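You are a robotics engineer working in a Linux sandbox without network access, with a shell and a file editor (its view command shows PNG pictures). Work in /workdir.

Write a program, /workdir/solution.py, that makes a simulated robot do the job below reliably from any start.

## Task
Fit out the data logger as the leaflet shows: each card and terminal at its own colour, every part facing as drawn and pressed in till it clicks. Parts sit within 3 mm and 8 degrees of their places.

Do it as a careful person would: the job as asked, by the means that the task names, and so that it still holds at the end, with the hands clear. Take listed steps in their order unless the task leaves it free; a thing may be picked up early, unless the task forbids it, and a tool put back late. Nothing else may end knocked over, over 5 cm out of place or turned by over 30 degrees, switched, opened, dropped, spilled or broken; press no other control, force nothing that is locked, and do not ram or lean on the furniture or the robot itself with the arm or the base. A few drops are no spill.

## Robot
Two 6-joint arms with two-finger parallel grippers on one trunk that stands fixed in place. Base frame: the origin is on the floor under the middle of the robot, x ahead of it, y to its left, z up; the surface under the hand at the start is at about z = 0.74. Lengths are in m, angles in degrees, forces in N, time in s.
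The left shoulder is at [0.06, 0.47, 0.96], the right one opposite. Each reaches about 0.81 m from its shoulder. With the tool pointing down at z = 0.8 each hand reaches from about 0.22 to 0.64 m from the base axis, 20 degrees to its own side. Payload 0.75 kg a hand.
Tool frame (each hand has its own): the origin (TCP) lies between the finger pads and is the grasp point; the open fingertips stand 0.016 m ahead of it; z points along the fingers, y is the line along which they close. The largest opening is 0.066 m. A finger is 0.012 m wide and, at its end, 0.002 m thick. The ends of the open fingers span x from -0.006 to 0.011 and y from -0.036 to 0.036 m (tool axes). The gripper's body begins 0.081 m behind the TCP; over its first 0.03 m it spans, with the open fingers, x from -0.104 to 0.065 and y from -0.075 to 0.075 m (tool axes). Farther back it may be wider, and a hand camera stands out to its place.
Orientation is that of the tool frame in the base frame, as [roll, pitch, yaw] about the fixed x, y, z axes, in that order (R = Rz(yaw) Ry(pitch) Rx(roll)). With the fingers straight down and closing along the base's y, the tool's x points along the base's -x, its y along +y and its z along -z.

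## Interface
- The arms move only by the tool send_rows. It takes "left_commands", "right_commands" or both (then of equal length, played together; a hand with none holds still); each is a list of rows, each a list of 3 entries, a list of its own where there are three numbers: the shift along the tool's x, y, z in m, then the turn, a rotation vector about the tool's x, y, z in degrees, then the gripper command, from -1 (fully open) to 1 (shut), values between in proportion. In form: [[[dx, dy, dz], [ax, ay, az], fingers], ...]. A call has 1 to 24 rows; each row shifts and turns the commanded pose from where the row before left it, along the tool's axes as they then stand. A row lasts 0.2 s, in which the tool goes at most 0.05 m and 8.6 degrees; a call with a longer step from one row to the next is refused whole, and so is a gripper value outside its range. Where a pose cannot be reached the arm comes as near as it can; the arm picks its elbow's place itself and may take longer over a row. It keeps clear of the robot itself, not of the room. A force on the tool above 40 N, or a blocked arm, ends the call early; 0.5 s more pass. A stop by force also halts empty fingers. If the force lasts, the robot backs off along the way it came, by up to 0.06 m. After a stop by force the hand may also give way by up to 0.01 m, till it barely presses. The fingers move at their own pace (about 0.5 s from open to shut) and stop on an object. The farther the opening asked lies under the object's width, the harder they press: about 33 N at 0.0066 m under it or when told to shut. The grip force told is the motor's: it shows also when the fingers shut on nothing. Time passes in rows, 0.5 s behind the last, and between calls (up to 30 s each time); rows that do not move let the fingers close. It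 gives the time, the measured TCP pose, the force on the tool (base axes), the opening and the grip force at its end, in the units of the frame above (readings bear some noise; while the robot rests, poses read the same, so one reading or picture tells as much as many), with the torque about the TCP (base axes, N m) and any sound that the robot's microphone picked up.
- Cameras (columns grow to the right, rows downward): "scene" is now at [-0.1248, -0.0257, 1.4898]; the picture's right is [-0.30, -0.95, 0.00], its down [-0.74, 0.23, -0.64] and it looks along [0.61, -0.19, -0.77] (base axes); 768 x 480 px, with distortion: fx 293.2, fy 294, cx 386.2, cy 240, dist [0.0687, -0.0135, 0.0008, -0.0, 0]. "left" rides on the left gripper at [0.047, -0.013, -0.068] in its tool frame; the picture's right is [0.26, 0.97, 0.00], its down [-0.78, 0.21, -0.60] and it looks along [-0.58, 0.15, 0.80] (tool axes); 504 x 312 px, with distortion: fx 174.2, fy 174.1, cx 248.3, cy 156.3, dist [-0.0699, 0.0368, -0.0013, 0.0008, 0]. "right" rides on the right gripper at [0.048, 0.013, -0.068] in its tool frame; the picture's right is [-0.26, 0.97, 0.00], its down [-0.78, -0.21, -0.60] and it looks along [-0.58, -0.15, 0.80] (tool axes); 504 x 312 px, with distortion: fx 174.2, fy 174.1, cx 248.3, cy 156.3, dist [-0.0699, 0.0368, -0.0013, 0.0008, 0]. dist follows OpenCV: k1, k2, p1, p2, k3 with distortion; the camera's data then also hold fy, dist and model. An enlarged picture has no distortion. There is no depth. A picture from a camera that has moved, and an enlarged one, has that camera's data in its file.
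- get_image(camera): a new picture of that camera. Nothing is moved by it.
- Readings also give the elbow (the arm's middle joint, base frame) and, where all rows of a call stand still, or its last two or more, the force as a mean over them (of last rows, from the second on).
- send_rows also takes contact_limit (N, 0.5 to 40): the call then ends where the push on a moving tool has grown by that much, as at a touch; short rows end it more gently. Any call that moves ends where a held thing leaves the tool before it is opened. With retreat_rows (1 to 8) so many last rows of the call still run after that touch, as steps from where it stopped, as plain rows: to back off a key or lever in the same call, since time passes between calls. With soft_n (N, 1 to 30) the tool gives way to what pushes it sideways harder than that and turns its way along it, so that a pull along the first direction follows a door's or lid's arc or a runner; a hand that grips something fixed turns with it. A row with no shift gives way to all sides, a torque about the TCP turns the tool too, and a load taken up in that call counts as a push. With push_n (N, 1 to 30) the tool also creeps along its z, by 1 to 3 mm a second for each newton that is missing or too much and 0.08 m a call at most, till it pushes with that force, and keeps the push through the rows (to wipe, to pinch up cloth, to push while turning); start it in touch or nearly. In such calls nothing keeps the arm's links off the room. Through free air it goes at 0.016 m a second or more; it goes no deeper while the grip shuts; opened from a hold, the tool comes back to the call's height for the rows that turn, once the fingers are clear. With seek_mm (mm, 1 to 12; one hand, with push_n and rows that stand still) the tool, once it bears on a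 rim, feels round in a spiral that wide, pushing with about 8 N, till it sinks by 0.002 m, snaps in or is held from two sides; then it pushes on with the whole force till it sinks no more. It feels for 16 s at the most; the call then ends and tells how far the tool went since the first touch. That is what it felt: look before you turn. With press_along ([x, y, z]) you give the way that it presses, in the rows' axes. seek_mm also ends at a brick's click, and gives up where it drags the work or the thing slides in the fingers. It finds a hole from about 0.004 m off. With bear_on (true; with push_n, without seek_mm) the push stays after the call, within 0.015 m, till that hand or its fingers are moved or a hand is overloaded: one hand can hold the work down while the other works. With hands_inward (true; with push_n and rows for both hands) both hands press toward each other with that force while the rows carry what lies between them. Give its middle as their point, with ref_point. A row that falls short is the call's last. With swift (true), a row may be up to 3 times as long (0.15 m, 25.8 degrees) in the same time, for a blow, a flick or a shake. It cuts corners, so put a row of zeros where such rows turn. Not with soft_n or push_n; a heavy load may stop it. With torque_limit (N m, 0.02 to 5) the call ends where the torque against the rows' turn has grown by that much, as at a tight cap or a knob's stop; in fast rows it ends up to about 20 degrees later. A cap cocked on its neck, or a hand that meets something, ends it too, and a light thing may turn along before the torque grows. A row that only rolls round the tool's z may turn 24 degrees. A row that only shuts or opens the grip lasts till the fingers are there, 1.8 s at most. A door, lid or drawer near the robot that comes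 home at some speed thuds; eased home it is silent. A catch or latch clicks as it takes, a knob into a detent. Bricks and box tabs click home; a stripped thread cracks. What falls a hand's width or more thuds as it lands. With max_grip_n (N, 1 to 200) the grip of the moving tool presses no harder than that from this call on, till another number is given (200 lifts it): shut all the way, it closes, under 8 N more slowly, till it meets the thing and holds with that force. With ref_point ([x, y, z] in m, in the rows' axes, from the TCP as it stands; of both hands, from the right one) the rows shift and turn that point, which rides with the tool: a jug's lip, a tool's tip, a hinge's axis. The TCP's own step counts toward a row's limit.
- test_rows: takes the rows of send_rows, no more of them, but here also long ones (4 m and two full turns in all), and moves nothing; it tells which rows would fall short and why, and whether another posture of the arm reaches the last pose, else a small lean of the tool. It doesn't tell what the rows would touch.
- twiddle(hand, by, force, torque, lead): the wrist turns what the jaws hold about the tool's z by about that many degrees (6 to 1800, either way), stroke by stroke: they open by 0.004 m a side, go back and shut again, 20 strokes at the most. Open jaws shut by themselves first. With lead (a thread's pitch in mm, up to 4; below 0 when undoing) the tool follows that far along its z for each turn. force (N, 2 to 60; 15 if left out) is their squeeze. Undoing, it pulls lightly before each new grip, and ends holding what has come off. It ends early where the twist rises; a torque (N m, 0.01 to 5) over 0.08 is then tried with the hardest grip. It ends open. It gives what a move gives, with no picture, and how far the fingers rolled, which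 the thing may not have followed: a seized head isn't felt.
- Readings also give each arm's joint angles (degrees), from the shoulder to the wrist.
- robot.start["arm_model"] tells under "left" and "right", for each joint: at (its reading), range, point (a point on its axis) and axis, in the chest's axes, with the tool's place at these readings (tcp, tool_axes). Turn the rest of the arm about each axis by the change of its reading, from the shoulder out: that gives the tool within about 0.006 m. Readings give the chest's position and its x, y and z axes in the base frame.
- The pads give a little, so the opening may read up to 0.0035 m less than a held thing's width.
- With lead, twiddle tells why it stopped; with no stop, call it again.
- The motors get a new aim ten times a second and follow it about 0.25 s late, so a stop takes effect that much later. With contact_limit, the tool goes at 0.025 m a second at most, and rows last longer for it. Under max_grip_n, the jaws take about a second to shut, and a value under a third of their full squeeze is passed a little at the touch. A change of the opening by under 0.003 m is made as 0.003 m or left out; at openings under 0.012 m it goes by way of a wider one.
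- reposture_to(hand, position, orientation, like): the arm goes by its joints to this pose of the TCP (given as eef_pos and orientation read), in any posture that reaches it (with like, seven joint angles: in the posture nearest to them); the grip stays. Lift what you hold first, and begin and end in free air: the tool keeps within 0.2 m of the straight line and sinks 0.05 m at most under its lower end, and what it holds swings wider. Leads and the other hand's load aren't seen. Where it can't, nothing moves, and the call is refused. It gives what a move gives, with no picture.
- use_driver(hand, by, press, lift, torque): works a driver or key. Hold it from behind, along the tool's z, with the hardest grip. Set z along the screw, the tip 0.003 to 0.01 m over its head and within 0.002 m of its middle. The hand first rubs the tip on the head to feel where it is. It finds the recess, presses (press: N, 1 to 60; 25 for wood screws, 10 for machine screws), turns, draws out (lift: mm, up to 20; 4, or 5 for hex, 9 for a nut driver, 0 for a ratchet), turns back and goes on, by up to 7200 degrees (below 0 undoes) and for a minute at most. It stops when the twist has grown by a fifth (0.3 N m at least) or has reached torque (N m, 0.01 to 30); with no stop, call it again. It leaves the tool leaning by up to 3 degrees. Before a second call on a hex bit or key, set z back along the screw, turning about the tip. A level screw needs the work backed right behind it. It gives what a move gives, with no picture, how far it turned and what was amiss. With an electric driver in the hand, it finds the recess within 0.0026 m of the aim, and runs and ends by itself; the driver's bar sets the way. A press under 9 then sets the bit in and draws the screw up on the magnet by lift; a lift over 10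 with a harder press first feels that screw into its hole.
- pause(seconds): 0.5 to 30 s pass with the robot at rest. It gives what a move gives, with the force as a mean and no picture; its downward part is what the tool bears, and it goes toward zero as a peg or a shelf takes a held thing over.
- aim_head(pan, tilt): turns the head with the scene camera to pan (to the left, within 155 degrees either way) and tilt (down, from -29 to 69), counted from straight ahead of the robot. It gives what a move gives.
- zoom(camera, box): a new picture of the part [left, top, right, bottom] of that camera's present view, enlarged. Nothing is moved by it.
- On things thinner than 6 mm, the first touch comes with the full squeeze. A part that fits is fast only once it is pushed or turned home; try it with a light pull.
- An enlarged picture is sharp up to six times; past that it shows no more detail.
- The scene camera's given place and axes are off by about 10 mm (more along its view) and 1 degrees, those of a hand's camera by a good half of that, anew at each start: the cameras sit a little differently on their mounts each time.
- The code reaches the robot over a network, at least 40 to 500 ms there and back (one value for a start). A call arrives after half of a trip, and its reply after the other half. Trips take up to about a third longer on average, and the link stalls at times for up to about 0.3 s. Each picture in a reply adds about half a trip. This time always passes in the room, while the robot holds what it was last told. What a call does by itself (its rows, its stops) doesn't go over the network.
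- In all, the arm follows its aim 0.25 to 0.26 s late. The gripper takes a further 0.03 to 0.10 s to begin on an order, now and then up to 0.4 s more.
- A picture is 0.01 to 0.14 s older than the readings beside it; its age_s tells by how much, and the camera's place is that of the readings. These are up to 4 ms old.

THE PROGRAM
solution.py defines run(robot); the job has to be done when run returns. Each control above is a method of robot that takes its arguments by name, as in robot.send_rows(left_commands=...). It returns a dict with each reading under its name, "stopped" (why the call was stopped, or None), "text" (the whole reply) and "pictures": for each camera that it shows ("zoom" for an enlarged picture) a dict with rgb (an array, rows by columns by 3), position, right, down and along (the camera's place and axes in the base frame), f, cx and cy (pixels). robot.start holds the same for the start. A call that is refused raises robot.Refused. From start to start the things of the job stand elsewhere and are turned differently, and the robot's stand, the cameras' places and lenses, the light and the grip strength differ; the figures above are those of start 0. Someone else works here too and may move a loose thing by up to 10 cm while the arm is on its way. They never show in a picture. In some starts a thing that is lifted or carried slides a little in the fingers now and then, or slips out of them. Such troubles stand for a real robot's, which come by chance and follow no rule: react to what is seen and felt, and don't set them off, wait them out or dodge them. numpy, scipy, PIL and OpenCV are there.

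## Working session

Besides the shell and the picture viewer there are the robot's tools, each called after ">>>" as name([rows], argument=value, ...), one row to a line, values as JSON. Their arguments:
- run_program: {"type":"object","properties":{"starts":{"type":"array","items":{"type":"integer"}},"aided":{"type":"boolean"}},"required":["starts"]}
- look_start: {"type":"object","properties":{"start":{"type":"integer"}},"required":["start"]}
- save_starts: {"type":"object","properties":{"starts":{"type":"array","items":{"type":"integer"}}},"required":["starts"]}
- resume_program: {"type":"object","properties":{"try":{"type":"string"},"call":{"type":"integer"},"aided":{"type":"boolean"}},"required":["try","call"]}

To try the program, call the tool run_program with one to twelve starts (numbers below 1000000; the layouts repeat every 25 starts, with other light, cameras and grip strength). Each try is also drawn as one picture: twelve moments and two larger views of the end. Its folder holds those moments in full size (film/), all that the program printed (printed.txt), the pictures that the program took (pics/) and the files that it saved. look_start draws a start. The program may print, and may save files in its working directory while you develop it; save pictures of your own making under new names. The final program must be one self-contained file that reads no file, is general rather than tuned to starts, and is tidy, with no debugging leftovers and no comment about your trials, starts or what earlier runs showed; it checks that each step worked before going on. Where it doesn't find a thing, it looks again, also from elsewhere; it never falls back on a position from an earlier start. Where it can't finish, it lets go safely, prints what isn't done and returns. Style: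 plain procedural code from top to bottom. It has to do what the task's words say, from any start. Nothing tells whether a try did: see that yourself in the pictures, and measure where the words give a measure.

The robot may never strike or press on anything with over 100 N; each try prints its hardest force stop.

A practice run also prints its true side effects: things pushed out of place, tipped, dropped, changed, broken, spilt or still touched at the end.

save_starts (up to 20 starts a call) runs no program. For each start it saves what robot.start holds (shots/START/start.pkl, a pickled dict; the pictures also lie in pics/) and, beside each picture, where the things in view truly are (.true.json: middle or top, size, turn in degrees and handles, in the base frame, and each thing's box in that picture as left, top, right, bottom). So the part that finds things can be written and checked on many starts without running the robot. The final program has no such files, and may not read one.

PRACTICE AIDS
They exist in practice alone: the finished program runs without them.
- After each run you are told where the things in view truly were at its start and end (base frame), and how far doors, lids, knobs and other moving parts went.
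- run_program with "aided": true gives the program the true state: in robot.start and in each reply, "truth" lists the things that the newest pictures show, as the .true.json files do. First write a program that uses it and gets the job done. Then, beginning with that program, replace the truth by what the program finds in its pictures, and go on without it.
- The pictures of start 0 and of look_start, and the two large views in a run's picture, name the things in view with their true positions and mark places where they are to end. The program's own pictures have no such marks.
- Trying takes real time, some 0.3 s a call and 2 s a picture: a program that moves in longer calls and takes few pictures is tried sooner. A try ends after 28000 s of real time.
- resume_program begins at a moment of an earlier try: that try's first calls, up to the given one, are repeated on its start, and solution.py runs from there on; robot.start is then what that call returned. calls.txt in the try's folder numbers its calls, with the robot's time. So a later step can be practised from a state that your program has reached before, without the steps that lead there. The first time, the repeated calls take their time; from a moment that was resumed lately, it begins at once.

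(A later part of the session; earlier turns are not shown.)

View /workdir/runs/021_start0/film.png

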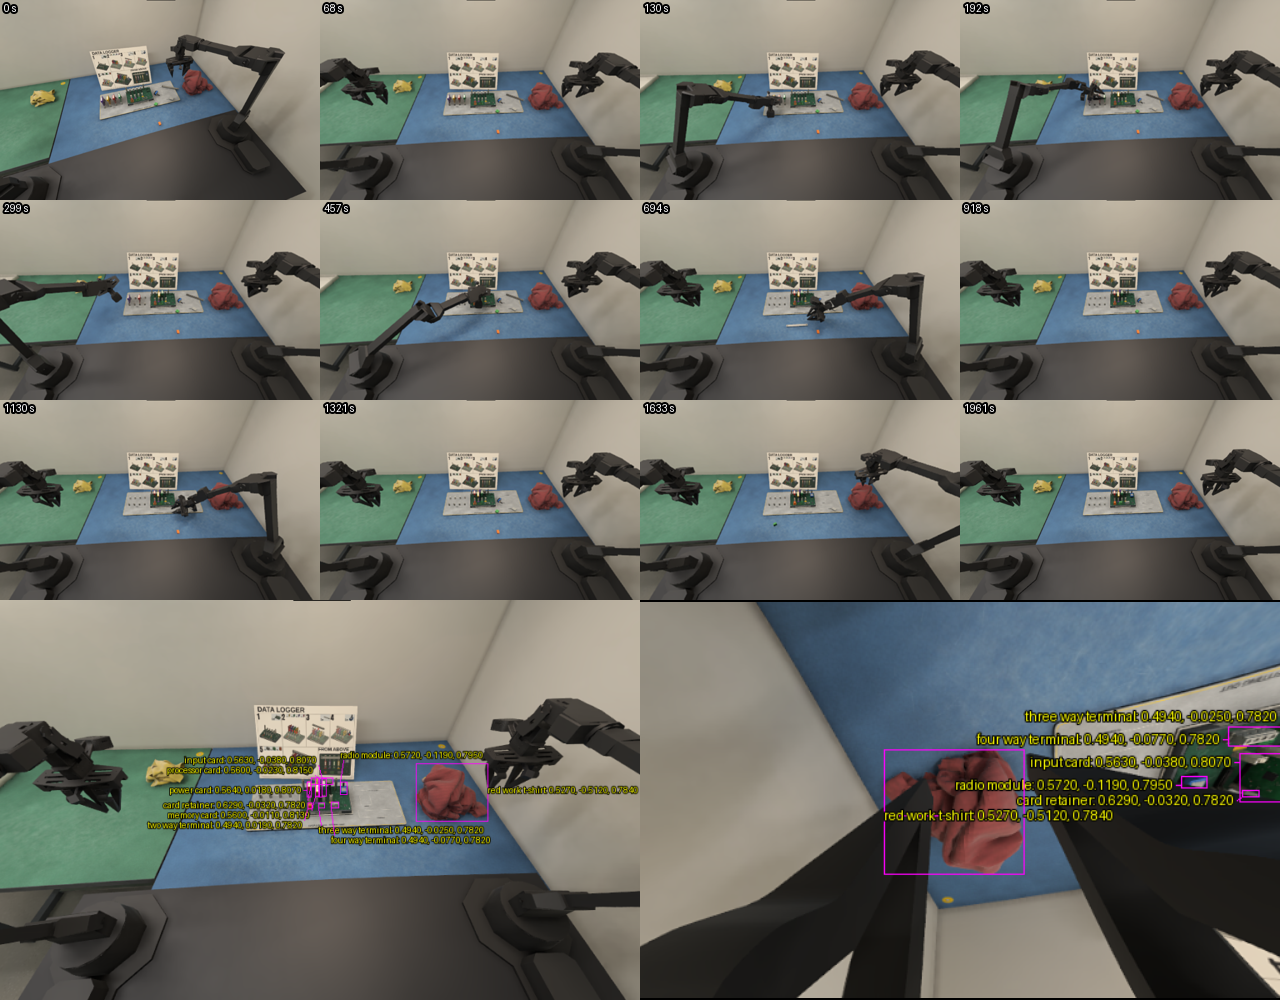

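```bash
cd /workdir; wc -l src/*.py; cat src/a_shapes.py src/b_things.py
```

```text
  146 src/a_shapes.py
  131 src/b_things.py
  181 src/c_vision.py
  223 src/d_arms.py
   32 src/dbg.py
  138 src/e_see.py
  186 src/e_seek.py
  167 src/f_plan.py
  239 src/g_job.py
   18 src/t0.py
   59 src/t1.py
   55 src/t2.py
   40 src/t3.py
 1615 total
"""Fits out the data logger: four cards, the retainer, the radio and three terminals.

Every thing is known by its shape and is found by laying that shape's edges on the cameras' pictures. A planner
chooses the hand and the grip, and sets a part down on the way where no single grip serves. Lengths are in mm,
angles in degrees, poses are 4 x 4 matrices in the base frame.
"""
import cv2
import numpy as np
from numpy.linalg import inv, norm
from scipy.spatial.transform import Rotation

RANDOM = np.random.default_rng(0)


# ---------------------------------------------------------------- poses

def pose(R=np.eye(3), p=(0, 0, 0)):
    T = np.tile(np.eye(4), np.shape(R)[:-2] + (1, 1))
    T[..., :3, :3] = R
    T[..., :3, 3] = p
    return T


def shift(x=0.0, y=0.0, z=0.0):
    return pose(p=(x, y, z))


def spin(axis, angle):
    """A turn, or many, about one coordinate axis."""
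    a = np.radians(angle)
    i, j = (axis + 1) % 3, (axis + 2) % 3
    T = np.tile(np.eye(4), np.shape(a) + (1, 1))
    T[..., i, i] = T[..., j, j] = np.cos(a)
    T[..., j, i], T[..., i, j] = np.sin(a), -np.sin(a)
    return T


def turn_of(T):
    return Rotation.from_matrix(T[..., :3, :3]).as_rotvec(degrees=True)


def nudged(T, x, pivot):
    """T shifted by x[:3] and turned by x[3:] about the pivot, for one x or many."""
    R = Rotation.from_rotvec(x[..., 3:], degrees=True).as_matrix()
    return pose(R, pivot + x[..., :3] - R @ pivot) @ T


def apply(T, P):
    P = np.asarray(P, float)
    moved_points = P @ np.swapaxes(T[..., :3, :3], -1, -2)
    return moved_points + (T[..., None, :3, 3] if T.ndim > 2 and P.ndim > 1 else T[..., :3, 3])


def unit(v):
    return v / np.maximum(norm(v, axis=-1, keepdims=True), 1e-12)


def doubt(sizes, axes=np.eye(4)):
    """The covariance of a shift and a turn that are uncertain by these sizes along the given axes."""
    R = np.kron(np.eye(2), axes[:3, :3])
    return R @ np.diag(np.square(sizes)) @ R.T


# ---------------------------------------------------------------- shapes

def ring(x0, x1, y0, y1, z, r=0.0):
    """A rectangle at height z, anticlockwise, with corners of radius r."""
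    if r == 0:
        return np.array([[x1, y1, z], [x0, y1, z], [x0, y0, z], [x1, y0, z]], float)
    corners = [(x1 - r, y1 - r), (x0 + r, y1 - r), (x0 + r, y0 + r), (x1 - r, y0 + r)]
    return np.array([[x + r * np.cos(a), y + r * np.sin(a), z] for k, (x, y) in enumerate(corners)
                     for a in np.radians(90 * k + np.arange(0, 91, 30))])


def circle(x, y, z, r):
    a = np.radians(np.arange(0, 360, 22.5))
    return np.c_[x + r * np.cos(a), y + r * np.sin(a), np.full(len(a), z)]


def loft(*rings):
    """A convex solid through rings of equally many corners, given from the bottom up."""
    V = np.array(rings, float)
    W = np.roll(V, -1, 1)
    side = unit(np.cross(W[1:] - V[:-1], V[1:] - W[:-1]))
    caps = unit(np.cross(V, W).sum(1)[[0, -1]]) * [[-1], [1]]
    n = V.shape[1]
    around = np.concatenate([np.tile(caps[0], (1, n, 1)), side, np.tile(caps[1], (1, n, 1))])
    edges = np.concatenate([np.stack([V, W, around[:-1], around[1:]], 2).reshape(-1, 4, 3),
                            np.stack([V[:-1], V[1:], np.roll(side, 1, 1), side], 2).reshape(-1, 4, 3)])
    normals = np.r_[side.reshape(-1, 3), caps]
    corners = V.reshape(-1, 3)
    return dict(edges=edges, sharp=(edges[:, 2] * edges[:, 3]).sum(1) < 0.8, corners=corners,
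                planes=np.c_[normals, -(normals @ corners.T).max(1)])


def box(x0, x1, y0, y1, z0, z1, r=0.0):
    return loft(ring(x0, x1, y0, y1, z0, r), ring(x0, x1, y0, y1, z1, r))


def rod(x, y, r, z0, z1):
    return loft(circle(x, y, z0, r), circle(x, y, z1, r))


def pebble(x0, x1, y0, y1, z0, z1, r):
    """A box with all its edges rounded."""
    steps = [(r - r * np.sin(a), r - r * np.cos(a)) for a in np.radians([10, 37, 63, 90])]
    levels = [(z0 + dz, e) for e, dz in steps] + [(z1 - dz, e) for e, dz in steps[::-1]]
    return loft(*[ring(x0 + e, x1 - e, y0 + e, y1 - e, z, r - e) for z, e in levels])


def line(points, normal=(0, 0, 1)):
    """A line through the points that is seen from the side of the normal and hides nothing."""
    V = np.array(points, float)
    n = np.tile(normal, (len(V) - 1, 1))
    return dict(edges=np.stack([V[:-1], V[1:], n, n], 1), sharp=np.ones(len(n), bool), corners=V, planes=None)


def mark(outline):
    """An outline drawn on a top face. Its short normal keeps it out of grazing views."""
    return line(np.r_[outline, outline[:1]], (0, 0, 0.1))


def moved(shapes, T):
    out = []
    for s in shapes:
        edges = s['edges'] @ T[:3, :3].T
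        edges[:, :2] += T[:3, 3]
        planes = None if s['planes'] is None else s['planes'] @ inv(T)
        out.append(dict(s, edges=edges, corners=apply(T, s['corners']), planes=planes))
    return out


def wall(x0, x1, y0, y1, z0, z1, cut_x, cut_y):
    """A box whose top is bevelled at x1 and at y0."""
    return loft(ring(x0, x1, y0, y1, z0), ring(x0, x1, y0, y1, z1 - cut_x - cut_y),
                ring(x0, x1 - cut_x, y0 + cut_y, y1, z1))


def pocket(x, y, hx, hy, thick, z0, z1, lead, cheek=None):
    """Walls with a lead-in round an opening of half sizes hx, hy; with cheek, the long sides are only stubs."""
    spans = [(-hx, hx)] if cheek is None else [(-hx, cheek - hx), (hx - cheek, hx)]
    walls = [wall(-hx - thick, -hx, -hy - thick, hy + thick, z0, z1, lead, 0)]
    walls += [wall(a, b, hy, hy + thick, z0, z1, 0, lead) for a, b in spans]
    return moved(walls + moved(walls, spin(2, 180)), shift(x, y))


# ---------------------------------------------------------------- the things of the job
# The chassis' frame has its origin on the jig under the middle of the chassis, x to the rear and y to the left.

TABLE = 740.0
JIG = 8.0
BOARD = 21.6
TIP = np.array([2.6, 0, 16])  # the middle of the fingertips in the tool's frame
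SLOTS = {'power card': 62, 'processor card': 34, 'input card': 6, 'memory card': -22}
RACK = (142, 182, 222, 262)
SOCKETS = {'two way terminal': (2, 62), 'three way terminal': (3, 18), 'four way terminal': (4, -34)}
# The logarithms of red and of blue against green, beside those of the grey jig.
TINTS = {'table': (-0.27, 0.23), 'power card': (0.95, 0), 'processor card': (0.23, 0.65), 'input card': (-0.68, -0.38),
         'memory card': (0.2, -1.1), 'card retainer': (0.02, -0.04), 'radio module': (-0.52, 0.5),
         'two way terminal': (0.6, -0.75), 'three way terminal': (-0.57, -0.54), 'four way terminal': (0, -0.02)}


def fixture_shapes():
    """The jig with its rack, and the empty chassis on it."""
    shapes = [box(-128, 111.5, -300, 300, -JIG, 0, 10), box(-68, 68, -100, 100, 0, 20, 5),
              box(-65, 65, -96.5, 96.5, 20, BOARD, 4), box(-47, -37, -81, -71, BOARD, 23)]
    rim = [box(-72.5, -69.5, -104.4, 104.4, 0, 4.2), box(-69.5, 69.5, -104.4, -101.4, 0, 4.2)]
    shapes += rim + moved(rim, spin(2, 180))
    shapes += [mark(circle(x, y, BOARD, 2.4)) for x in (-59, 59) for y in (-91, 91)]
    for y in SLOTS.values():
        shapes += [box(-29, -21, y - 8, y + 8, BOARD, 22.6)] + pocket(30, y, 15.5, 1.3, 3, BOARD, 28.6, 1.2)
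        shapes += pocket(20, y, 35.25, 1.3, 4, BOARD, 51.7, 2, 4.75)
    for y in RACK:
        shapes += pocket(0, y, 35.25, 1.3, 4, 0, 22, 2, 4.75)
    for y in (86, -46):
        shapes += [rod(44, y, 5, BOARD, 82.1), loft(circle(44, y, 82.1, 2.5), circle(44, y, 88.3, 2.5),
                                                    circle(44, y, 89.3, 1.5))]
    for ways, y in SOCKETS.values():
        shapes += pocket(-50, y, 6.4, 3.75 * ways + 0.4, 2, BOARD, 29.3, 1)
    return shapes + pocket(28, -76, 15.4, 10.4, 2, BOARD, 26.8, 1)


def grips_across(axis, width, points, cost=0.0):
    """Tool poses in a part's frame that close along one of its axes with the fingertips at one of the points."""
    across = (spin(2, 90), np.eye(4), spin(0, 90))[axis]
    return [(shift(*p) @ across @ spin(1, angle) @ spin(2, flip) @ shift(*-TIP), width, cost)
            for p in points for angle in range(0, 360, 6) for flip in (0, 180)]


def resting(shapes, middle, up):
    """The pose in which a part lies on the plane z = 0 with that side up and its middle over the origin."""
    T = pose(Rotation.align_vectors([[0, 0, 1]], [unit(np.array(up, float))])[0].as_matrix()) @ shift(*-middle)
    return shift(z=-min(apply(T, s['corners'])[:, 2].min() for s in shapes)) @ T


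def make_part(name, shapes, middle, homes, depth, grips, ups, presses):
    """The first of the shapes has the part's colour. homes: where it may end. depth: how far it goes in. ups: the
    sides that can lie up. presses: where a finger presses it home. rough: the shapes by which it is looked for.
    twins: the turns that leave those the same, and that only its holes tell apart."""
    middle = np.array(middle, float)
    return dict(name=name, shapes=shapes, middle=middle, homes=homes, depth=depth, presses=presses,
                grips=np.array([g[0] for g in grips]), widths=np.array([g[1] for g in grips]),
                costs=np.array([g[2] for g in grips]), rests=[resting(shapes, middle, up) for up in ups],
                corners=np.concatenate([s['corners'] for s in shapes] + [[middle]]), rough=shapes, twins=[np.eye(4)],
                T=None, lodged=False, done=False, votes=[], margin=np.inf)


def make_card(name):
    shapes = [pebble(-28, 4, -7, 7, 56, 74, 2), box(-35, 35, -0.8, 0.8, 5.4, 60), box(-5, 25, -0.8, 0.8, 0, 5.4),
              mark(ring(-25.5, 1.5, -4, 4, 74.1))]
    grips = grips_across(1, 14, [(-6, 0, 62)]) + grips_across(1, 14, [(-18, 0, 62)], 0.5)
    grips += grips_across(0, 32, [(-12, 0, 66)], 3.0)
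    return make_part(name, shapes, (-4, 0, 48), [shift(20, SLOTS[name], BOARD)], 30.1, grips,
                     [(0, 1, 0.1), (0, -1, 0.1)], [(-4, 0, 74)])


def make_retainer():
    holes = [mark(circle(0, y, 10, 2.7)) for y in (-66, 66)]
    shapes = [box(-7, 7, -73, 73, 0, 10, 3)] + holes + moved(holes, shift(z=10) @ spin(1, 180))
    turns = [np.eye(4)] + [shift(z=5) @ spin(axis, 180) @ shift(z=-5) for axis in range(3)]
    grips = sum((grips_across(0, 14, [(0, y, 5)], (y / 45) ** 2) for y in (-66, -54, -40, -20, 0, 20, 40, 54, 66)), [])
    return make_part('card retainer', shapes, (0, 0, 5), [shift(44, 20, 82.1) @ T for T in turns], 7.2, grips,
                     [(0, 0, 1), (1, 0, 0)], [(0, -55, 10), (0, 55, 10)])


def make_radio():
    antenna = loft(circle(11, 0, 24.2, 2.9), circle(11, 0, 25.7, 3.9), circle(11, 0, 47, 3.9), circle(11, 0, 48.5, 2.9))
    shapes = [pebble(-18, 18, -12, 12, 7.3, 19.4, 2), box(-15, 15, -10, 10, 0, 7.3), box(-14, 4, -9, 9, 19.4, 20.4),
              rod(11, 0, 2.9, 19.4, 24.2), antenna]
    grips = grips_across(0, 36, [(0, 0, 12.5)]) + grips_across(1, 24, [(0, 0, 12.5)])
    grips += grips_across(2, 20.4, [(-6, 0, 10.2)], 1.0)
    grips += [(shift(11, 0, 36) @ spin(2, a) @ G, width, cost) for a in range(0, 180, 15)
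              for G, width, cost in grips_across(0, 8, [(0, 0, 0)], 5.0) if G[2, 2] < -0.3]
    return make_part('radio module', shapes, (0, 0, 12), [shift(28, -76, BOARD)], 5.2, grips,
                     [(0, 0, 1), (0, 1, 0), (0, -1, 0), (1, 0, 0), (-1, 0, 0)], [(-4, 0, 20.4)])


def make_terminal(name):
    ways, y = SOCKETS[name]
    w = 3.75 * ways
    shapes = [loft(ring(-5.3, 5.3, 0.7 - w, w - 0.7, 0), ring(-6, 6, -w, w, 0.7), ring(-6, 6, -w, w, 20)),
              box(-4, 6, -w, w, 20, 23)]
    for s in shapes:
        real = (s['edges'][:, :2, 2] != 20).any(1) | (s['edges'][:, :2, 0] < 0).all(1)
        s.update(edges=s['edges'][real], sharp=s['sharp'][real])
    holes = []
    for place in 7.5 * np.arange(ways) - w + 3.75:
        holes += [mark(circle(1, place, 23, 2.8))] + moved([mark(circle(0, place, 6, 2.2))], shift(z=13) @ spin(1, -90))
    grips = grips_across(1, 2 * w, [(0, 0, 14)]) + grips_across(0, 12, [(0, 0, 14)], 0.5)
    grips += grips_across(2, 23, [(0.5, 0, 11.5)], 0.5)
    part = make_part(name, shapes + holes, (0, 0, 11.5), [shift(-50, y, BOARD)], 7.7, grips,
                     [(0, 0, 1), (1, 0, 0), (0, 1, 0)], [(1, 0, 23)])
    turns = [spin(0, a) @ spin(2, b) for a in range(0, 360, 90 if ways == 3 else 180) for b in (0, 180)]
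    return dict(part, rough=[box(-6, 6, -w, w, 0, 23)], holes=holes, twins=shift(z=11.5) @ turns @ shift(z=-11.5))


FIXTURE = fixture_shapes()
PARTS = [make_card(name) for name in reversed(SLOTS)] + [make_retainer(), make_radio()]
PARTS += [make_terminal(name) for name in SOCKETS]
CARD_PLACES = np.array([shift(y=y) for y in RACK] + [shift(20, y, BOARD) for y in SLOTS.values()])
WORLD = {'chassis': None, 'scene': np.eye(4), 'clicks': 0}


def standing_shapes(but=None):
    """In the chassis' frame: the fixture and those parts that stand in it."""
    shapes = list(FIXTURE)
    for part in PARTS:
        if part is not but and part['lodged']:
            shapes += moved(part['shapes'], inv(WORLD['chassis']) @ part['T'])
    return shapes


def loose_shapes(but=None):
    return [s for part in PARTS if part is not but and part['T'] is not None and not part['lodged']
            for s in moved(part['shapes'], part['T'])]
```

```bash
cd /workdir; cat src/c_vision.py src/d_arms.py
```

```text
# ---------------------------------------------------------------- laying shapes on pictures

def camera_pose(picture):
    axes = np.c_[picture['right'], picture['down'], picture['along']]
    return pose(Rotation.from_matrix(axes).as_matrix(), np.array(picture['position']) * 1000)


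def tone_of(rgb):
    return cv2.GaussianBlur(np.log(rgb.astype(np.float32) + 25), (0, 0), 0.8)


def tint_of(rgb):
    tone = np.log(cv2.GaussianBlur(rgb, (0, 0), 1).astype(np.float32) + 8)
    return tone[..., [0, 2]] - tone[..., 1:2]


def flow_of(tone, grain):
    """The edges at each pixel as a vector at twice their angle, of length near 1 where they are clear."""
    dx, dy = cv2.Sobel(tone, cv2.CV_32F, 1, 0) / 4, cv2.Sobel(tone, cv2.CV_32F, 0, 1) / 4
    xx, xy, yy = (dx * dx).sum(2), (dx * dy).sum(2), (dy * dy).sum(2)
    return (np.dstack([xx - yy, 2 * xy]) / (xx + yy + grain ** 2)[..., None]).astype(np.float32)


def make_view(picture, T, cover=()):
    """An enlarged picture, taken from T with the shapes of cover in the way, made ready for finding edges."""
    rgb = np.ascontiguousarray(picture['rgb'])
    tone = tone_of(rgb)
    grain = 2.0 * np.median(norm(tone[2:] - tone[:-2], axis=2)) + 0.01
    return dict(rgb=rgb, tone=tone, grain=grain, flow=flow_of(tone, 2 * grain), T=T, cover=list(cover),
                f=float(picture['f']), c=np.array([picture['cx'], picture['cy']], float))


def project(view, P):
    Q = apply(inv(view['T']), P)
    return Q[..., :2] / np.maximum(Q[..., 2:], 1e-3) * view['f'] + view['c']


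def inside(view, uv, margin=4):
    height, width = view['rgb'].shape[:2]
    return (uv > margin).all(-1) & (uv < [width - 1 - margin, height - 1 - margin]).all(-1)


def sample(image, uv):
    flat = uv.astype(np.float32).reshape(-1, uv.shape[-2], 2)
    out = cv2.remap(image, flat, None, cv2.INTER_LINEAR, borderMode=cv2.BORDER_REPLICATE)
    return out.reshape(uv.shape[:-1] + image.shape[2:])


def hidden(P, eye, shapes):
    """Which of the points P lie behind or in one of the solids, seen from the eye."""
    out = np.zeros(len(P), bool)
    ray = P - eye
    length = norm(ray, axis=1)
    for s in shapes:
        if s['planes'] is None:
            continue
        low, high = s['corners'].min(0), s['corners'].max(0)
        middle = (low + high) / 2 - eye
        along = np.clip(ray @ middle / length ** 2, 0, 1)
        near = np.flatnonzero(~out & (norm(along[:, None] * ray - middle, axis=1) < norm(high - low) / 2))
        if len(near):
            a = s['planes'][:, :3] @ eye + s['planes'][:, 3] + 0.01
            b = ray[near] @ s['planes'][:, :3].T
            t = -a / np.where(np.abs(b) < 1e-9, 1e-9, b)
            out[near] = np.where(b <= -1e-9, t, 0).max(1).clip(0) < np.where(b > -1e-9, t, 1).min(1).clip(None, 1)
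    return out


def edge_points(shapes, T, view, gap=5.0):
    """Points about gap pixels apart on the edges that the view shows of the shapes at T; their pixels and normals."""
    edges = np.concatenate([s['edges'] for s in shapes])
    sharp = np.concatenate([s['sharp'] for s in shapes])
    eye = apply(inv(T), view['T'][:3, 3])
    facing = (unit(eye - edges[:, 0])[:, None] * edges[:, 2:]).sum(2)
    index = np.flatnonzero(np.where(sharp, facing.max(1) > 0.03, facing[:, 0] * facing[:, 1] < 0))
    a, b = edges[index, 0], edges[index, 1]
    steps = norm(np.cross(b - a, unit(a + b - 2 * eye)), axis=1) * view['f'] / norm((a + b) / 2 - eye, axis=1) / gap
    marks = np.arange(0.5, steps.sum())
    k = np.searchsorted(np.cumsum(steps), marks)
    part = (np.cumsum(steps)[k] - marks) / steps[k]
    P, way = a[k] + (b - a)[k] * part[:, None], unit(b - a)[k]
    uv = project(view, apply(T, P))
    keep = np.flatnonzero(inside(view, uv))
    lifted = P[keep] + 0.3 * unit(eye - P[keep])
    keep = keep[~hidden(lifted, eye, shapes) & ~hidden(apply(T, lifted), view['T'][:3, 3], view['cover'])]
    tangent = unit(project(view, apply(T, P[keep] + 0.1 * way[keep])) - uv[keep])
    view['last'] = index[k][keep], part[keep]  #D
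    return P[keep], uv[keep], tangent[:, ::-1] * [1, -1]


def find_edges(view, uv, normal, reach):
    """For each point the offsets along its normal of the steps in colour near it, and how clear they are."""
    offsets = np.arange(-reach - 2, reach + 2.1, 1.0)
    across = uv[:, None] + offsets[:, None] * normal[:, None]
    along = normal[:, None, ::-1] * [1, -1]
    profile = sum(sample(view['tone'], across + k * along) for k in (-2, -1, 0, 1, 2)) / 5
    slope = norm(profile[:, 2:] - profile[:, :-2], axis=2)
    a, b, c = slope[:, :-2], slope[:, 1:-1], slope[:, 2:]
    peak = (b >= a) & (b > c)
    place = offsets[2:-2] + np.where(peak, 0.5 * (c - a) / np.maximum(2 * b - a - c, 1e-6), 0)
    clear = peak * b ** 3 / (b ** 3 + view['grain'] ** 3)
    return place, clear * (0.5 + 0.5 * b / (b + 4 * view['grain']))


def fit(shapes, T, views, spread, pivot, x, reaches=(6, 3)):
    """Refines the nudge x of T till the shapes' edges lie on those of the views.

    Gives the nudge, the share of the edges that were found, and the information matrix."""
    prior = inv(spread)
    score, H = 0.0, prior
    for reach in reaches:
        sets = [(view, *edge_points(shapes, nudged(T, x, pivot), view)) for view in views]
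        sets = [(view, P, uv, normal, *find_edges(view, uv, normal, reach)) for view, P, uv, normal in sets
                if len(P) > 8]
        if not sets:
            return x, 0.0, prior
        for blur in np.geomspace(reach / 2, max(0.8, reach / 6), 6):
            H, g, hits = prior.copy(), -prior @ x, []
            for view, P, first, normal, place, clear in sets:
                X = apply(nudged(T, x, pivot), P)
                uv = project(view, X)
                gaps = place - ((uv - first) * normal).sum(1)[:, None]
                pulls = clear * np.exp(-0.5 * (gaps / blur) ** 2)
                total = pulls.sum(1)
                gap, weight = (pulls * gaps).sum(1) / (total + 1e-9), total / (total + 0.15) / (3 * blur ** 2)
                depth = (X - view['T'][:3, 3]) @ view['T'][:3, 2]
                d = np.c_[normal * view['f'], -((uv - view['c']) * normal).sum(1)] @ view['T'][:3, :3].T
                J = np.c_[d, np.radians(np.cross(X - pivot - x[:3], d))] / depth[:, None]
                H += J.T @ (J * weight[:, None])
                g += J.T @ (gap * weight)
                hits.append(pulls.max(1))
            x = x + np.linalg.solve(H, g)
            score = np.concatenate(hits).mean()
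    return x, score, H


def evidence(shapes, T, view):
    """How many more of the shapes' edge points the view shows than it lacks, roughly."""
    _, uv, normal = edge_points(shapes, T, view, 2.0)
    if len(uv) < 8:
        return 0.0
    place, clear = find_edges(view, uv, normal, 2)
    return ((clear * np.exp(-0.5 * place ** 2)).max(1) - 0.3).sum()


def doubled(normal):
    """Directions in the form of a view's flow, in which opposite ones are the same."""
    return np.c_[normal[:, 0] ** 2 - normal[:, 1] ** 2, 2 * normal[:, 0] * normal[:, 1]].astype(np.float32)


def locate(shapes, T, views, spread, pivot, count=4000):
    """Searches the poses near T, within the covariance spread about the pivot, for the one that the views show."""
    sets = []
    for view in views:
        P, uv, normal = edge_points(shapes, T, view, 3.0)
        chosen = RANDOM.permutation(len(P))[:160]
        if len(P) > 8:
            sets.append((view, P[chosen], doubled(normal[chosen])))
    if not sets:
        return dict(T=T, x=np.zeros(6), score=0.0, H=inv(spread))
    root = np.linalg.cholesky(spread)
    view, P, _ = sets[0]
    trial = project(view, apply(nudged(T, RANDOM.normal(size=(50, 6)) @ root.T, pivot), P))
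    scatter = np.median(norm(trial - np.median(trial, 0), axis=2))
    best = np.zeros((1, 6))
    for size, keep in ((1.3, 60), (0.4, 30), (0.15, count)):
        Z = best[RANDOM.integers(len(best), size=count)] + size * RANDOM.normal(size=(count, 6))
        poses, blur = nudged(T, Z @ root.T, pivot), float(np.clip(size * scatter / 6, 1.2, 8))
        merit = sum((sample(cv2.GaussianBlur(view['flow'], (0, 0), blur), project(view, apply(poses, P))) * way)
                    .sum(2).mean(1) for view, P, way in sets)
        best = Z[np.argsort(-merit * np.exp(-0.004 * (Z ** 2).sum(1)))[:keep]]
    pixels = project(sets[0][0], apply(nudged(T, best[:400] @ root.T, pivot), sets[0][1]))
    fresh, results = np.ones(len(pixels), bool), [fit(shapes, T, views, spread, pivot, np.zeros(6))]
    while fresh.any() and len(results) < 4:
        k = fresh.argmax()
        fresh &= norm(pixels - pixels[k], axis=2).mean(1) > 3
        results.append(fit(shapes, T, views, spread, pivot, root @ best[k]))
    x, score, H = max(results, key=lambda r: r[1] - 0.001 * r[0] @ inv(spread) @ r[0])
    return dict(T=nudged(T, x, pivot), x=x, score=score, H=H)


# ---------------------------------------------------------------- the arms

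SIDE = {'left': 1, 'right': -1}
LOW = np.array([-175, -104, 11.3, -175, 0, -175])
HIGH = np.array([175, 70, 178, 175, 126, 175])
STIFFNESS = np.array([6.0, 4.8, 4.0, 1.0, 2.5, 1.0])  # N m for each degree
STICTION = np.array([0.04, 0.6, 0.2, 0.0, 0.05, 0.0])
FINENESS = 1 / np.array([0.3, 0.3, 0.6, 0.6, 0.6, 0.6])
ARMS = {hand: dict(grip=-1.0, lead=np.array([0, -1.1, -0.4, 0, 0, 0]), slack=np.zeros(6), error=np.zeros(9),
                   doubt=np.diag(np.square([1.5, 1.5, 2, 2.5, 2.5, 2.5, 10, 10, 5])), held=None) for hand in SIDE}


def frames(hand, q):
    """The frames of the six joints and of the tool, for one set of joint angles or many."""
    q, s = np.asarray(q, float), SIDE[hand]
    waist = shift(60, 470 * s, 960) @ spin(2, -s * q[..., 0])
    shoulder = waist @ spin(1, q[..., 1])
    elbow = shoulder @ shift(60, 0, 300) @ spin(1, q[..., 2])
    forearm = elbow @ shift(z=300) @ spin(2, -s * q[..., 3])
    wrist = forearm @ spin(1, q[..., 4])
    roll = wrist @ spin(2, -s * q[..., 5])
    return waist, shoulder, elbow, forearm, wrist, roll, roll @ shift(z=199.7)


def jacobian(hand, q):
    """The tool's shift and turn for each degree of each joint."""
    F, s = frames(hand, q), SIDE[hand]
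    axes = np.array([-s * F[k][:3, 2] if k in (0, 3, 5) else F[k][:3, 1] for k in range(6)])
    levers = np.array([F[6][:3, 3] - F[k][:3, 3] for k in range(6)])
    return np.r_[np.radians(np.cross(axes, levers)).T, axes.T]


def solve_joints(hand, T):
    """The joint angles that put an ideal arm's tool at T; nan where that is too far."""
    s = SIDE[hand]
    d = T[..., :3, 3] - 199.7 * T[..., :3, 2] - [60, 470 * s, 960]
    upper, offset = np.hypot(60, 300), np.arctan2(60, 300)
    cosine = ((d ** 2).sum(-1) - upper ** 2 - 300 ** 2) / (600 * upper)
    bend = np.arccos(np.where(np.abs(cosine) < 1, cosine, np.nan))
    lift = np.arctan2(np.hypot(d[..., 0], d[..., 1]), d[..., 2])
    lift = lift - np.arctan2(300 * np.sin(bend), upper + 300 * np.cos(bend))
    heading = np.arctan2(d[..., 1], d[..., 0])
    R = spin(1, -np.degrees(lift + bend)) @ spin(2, -np.degrees(heading)) @ T
    return np.degrees(np.stack([-s * heading, lift - offset, bend + offset, -s * np.arctan2(R[..., 1, 2], R[..., 0, 2]),
                                np.arccos(R[..., 2, 2].clip(-1, 1)), -s * np.arctan2(R[..., 2, 1], -R[..., 2, 0])], -1))


def tool_at(hand, q):
    """Where the tool truly is when the joints read q, by what the hand's camera has shown of the arm's errors."""
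    error = ARMS[hand]['error']
    return shift(*error[6:]) @ frames(hand, q + error[:6])[6]


def joints_for(hand, T):
    """What the joints read when the tool truly is at T."""
    error = ARMS[hand]['error']
    q = solve_joints(hand, shift(*-error[6:]) @ T) - error[:6]
    return (q + 180) % 360 - 180


def tool_now(hand):
    return tool_at(hand, ARMS[hand]['q'])


def leaning(heading, lean, flip=0):
    """The tool pointing down and leaning toward the heading; with a flip of 180 its camera is on the upper side."""
    return spin(2, heading) @ spin(1, 180 - np.asarray(lean, float)) @ spin(2, flip)


def note_pose(hand, T):
    """Takes in a read pose of the tool. The farther the arm has gone, the less its known errors hold."""
    arm = ARMS[hand]
    q = solve_joints(hand, T)
    travel = min(np.abs(q - arm.get('q', q)).max(), 40.0)
    arm['doubt'] = arm['doubt'] + np.diag(np.square([0.02, 0.03, 0.04, 0.07, 0.06, 0.07, 0.1, 0.1, 0.1])) * travel
    arm['read'], arm['q'] = T, q


def note_reply(reply):
    for hand in SIDE:
        turn = Rotation.from_euler('xyz', reply[hand + '_orientation'], degrees=True).as_matrix()
        note_pose(hand, pose(turn, np.array(reply[hand + '_eef_pos']) * 1000))
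        ARMS[hand]['width'] = reply[hand + '_gripper_width'] * 1000
        ARMS[hand]['force'] = np.array(reply[hand + '_force'])  #D
    WORLD['clicks'] += 'snap' in str(reply.get('heard'))
    if reply.get('heard'): print('  heard', reply['heard'])  #D
    return reply


def jump(robot, hand, q):
    """Goes by the joints to q, which also makes the commanded pose known."""
    arm = ARMS[hand]
    T = frames(hand, q + arm['lead'])[6]
    note_reply(robot.reposture_to(hand=hand, position=(T[:3, 3] / 1000).tolist(), like=np.insert(q, 2, 0).tolist(),
                                  orientation=Rotation.from_matrix(T[:3, :3]).as_euler('xyz', degrees=True).tolist()))
    arm.update(aim=T, slack=np.zeros(6), adrift=False)


def send(robot, hand, aims, hold=1, **options):
    """Commands the tool through the poses, a row for each, in steps of whole tenths of a mm. Gives the last reply."""
    arm, rows = ARMS[hand], []
    for T in aims:
        step = inv(arm['aim']) @ T
        step[:3, 3] = step[:3, 3].round(1)
        rows.append([(step[:3, 3] / 1000).tolist(), turn_of(step).tolist(), arm['grip']])
        arm['aim'] = arm['aim'] @ step
    rows += [[[0, 0, 0], [0, 0, 0], arm['grip']]] * hold
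    for k in range(0, len(rows), 24):
        reply = note_reply(robot.send_rows(**{hand + '_commands': rows[k:k + 24]}, **options))
        if reply['stopped'] or options:
            print('  stop:', reply['stopped'], arm['force'])  #D
            arm.update(aim=arm['read'], slack=np.zeros(6), adrift=True)
            break
    return reply


def between(hand, a, b, pace):
    """Joint angles from a to b, a left out, so close that the tool goes less than pace and 7.5 degrees at a time."""
    T = frames(hand, np.linspace(a, b, 21))[6]
    D = inv(T[:-1]) @ T[1:]
    count = 20 * max(norm(D[:, :3, 3], axis=1).max() / pace, norm(turn_of(D), axis=1).max() / 7.5)
    return np.linspace(a, b, int(count) + 2)[1:]


def follow(robot, hand, path, pace=35.0, load=0.0):
    """Leads the joints through the path, ahead of them by their sag and stiction, ending with a downward load in N."""
    arm = ARMS[hand]
    push = -np.degrees(jacobian(hand, path[-1])[2]) * load / 1000 / STIFFNESS
    last, command, commands = arm['q'], solve_joints(hand, arm['aim']), []
    for k, goal in enumerate(path):
        for q in between(hand, last, goal, pace):
            arm['slack'] = np.clip(arm['slack'] + 8 * (q - last), -STICTION, STICTION)
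            wanted = q + arm['lead'] + (STICTION * np.sign(push) + push if load else arm['slack'])
            wanted[2] = max(wanted[2], 16.0)
            commands += list(between(hand, command, wanted, max(pace, 20.0) + 12))
            last, command = q, wanted
    return send(robot, hand, frames(hand, commands)[6])


def straight(hand, T):
    """Joint angles along the straight way from where the tool is to T, as far as the arm can follow it."""
    start = tool_now(hand)
    x = np.r_[T[:3, 3] - start[:3, 3], turn_of(T @ inv(start))]
    shares = np.linspace(0, 1, int(norm(x[:3]) / 15) + 2)[1:]
    path = joints_for(hand, nudged(start, shares[:, None] * x, start[:3, 3]))
    steps = np.abs(np.diff(np.r_[[ARMS[hand]['q']], path], axis=0)).max(1)
    good = (steps < 90) & (path > LOW).all(1) & (path < HIGH).all(1)
    return path[np.logical_and.accumulate(good)]


def glide(robot, hand, T, pace=20.0):
    """Moves the tool straight to T. Tells whether it could set out for all the way and was not stopped."""
    path = straight(hand, T)
    if not len(path):
        return False
    return not follow(robot, hand, path, pace)['stopped'] and norm(tool_at(hand, path[-1]) - T) < 0.1


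def steer(robot, hand, T, point, load=0.0):
    """One small step that takes the point, which rides with the tool, to its place at T; and adds a downward load.

    Shoulder and elbow stick when they turn back, so the other joints stand in for them where they can."""
    arm, now = ARMS[hand], tool_now(hand)
    J = jacobian(hand, arm['q'] + arm['error'][:6])
    J[:3] += np.radians(np.cross(J[3:].T, now[:3, :3] @ point)).T
    x = np.r_[apply(T, point) - apply(now, point), turn_of(T @ inv(now))] * [0.6, 0.6, 1, 0.5, 0.5, 0.5]
    A, b = J * FINENESS[:, None], x * FINENESS
    options = []
    for free in ([1, 1, 1, 1, 1, 1], [1, 0, 1, 1, 1, 1], [1, 1, 0, 1, 1, 1], [1, 0, 0, 1, 1, 1]):
        step = np.linalg.solve((A * free).T @ (A * free) + 0.2 * np.eye(6), (A * free).T @ b)
        options.append((((A @ step - b) ** 2).sum() + 5 * (step * arm['slack'] < 0)[1:3].sum(), step))
    step = min(options, key=lambda option: option[0])[1]
    step = step / max(np.abs(step).max() / 4, 1) - np.degrees(J[2]) * load / 1000 / STIFFNESS
    slack = np.clip(arm['slack'] + 8 * step, -STICTION, STICTION)
    command = solve_joints(hand, arm['aim'])
    wanted = np.maximum(command + step + slack - arm['slack'], LOW + 4)
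    arm['slack'] = slack
    return send(robot, hand, frames(hand, between(hand, command, wanted, 6))[6])


def gap_to(hand, T, point):
    return apply(tool_now(hand), point) - apply(T, point)


def sink(robot, hand, T, point, pace, patience=3):
    """Lowers the point that rides with the tool along its plumb line to its place at T, or till it meets something.

    Gives the height that is left."""
    arm, stalls = ARMS[hand], 0
    for _ in range(60):
        gap = gap_to(hand, T, point)
        if stalls >= patience or gap[2] < 0.5 and (norm(gap[:2]) < 0.5 or gap[2] < -1):
            break
        step = np.clip(gap[2], 0.3, pace)
        if steer(robot, hand, shift(z=gap[2] - step) @ T, point)['stopped']:
            break
        if VERBOSE: print('    sink', gap_to(hand, T, point).round(1), turn_of(tool_now(hand) @ inv(T)).round(1), arm['force'], (solve_joints(hand, arm['aim']) - arm['q']).round(1))  #D
        if gap[2] - gap_to(hand, T, point)[2] < 0.3 * step:
            stalls += 1
        else:
            stalls, arm['lead'] = 0, solve_joints(hand, arm['aim']) - arm['q'] - arm['slack']
    return gap_to(hand, T, point)[2]


def set_fingers(robot, hand, opening):
    """Opens the fingers to that width, or shuts them with 0. Gives the width that they have come to."""
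    ARMS[hand]['grip'] = float(np.clip(1 - opening / 33, -1, 1))
    send(robot, hand, [], 4)
    return ARMS[hand]['width']


def finger_shapes(width):
    w = width / 2
    return [loft(*[ring(x0, x1, *sorted([s * (w + inner), s * (w + outer)]), z) for x0, x1, inner, outer, z in
                   ((-28, 33, 4, 26, -52), (-22, 32, 3, 25, -35), (-3.3, 8.5, -0.7, 2.8, 17))]) for s in (-1, 1)]


def finger_outline(width):
    """The fingers' edges as their own hand's camera sees them."""
    edge = np.array([[13.7, 15.5, -15], [7.5, 1.76, 16], [7.5, 0, 16], [-2.3, 0, 16], [-18.8, 4.5, -30]])
    return [line(((edge + [0, width / 2, 0]) * [1, s, 1])[::s], (1, 0, 0)) for s in (-1, 1)]
```

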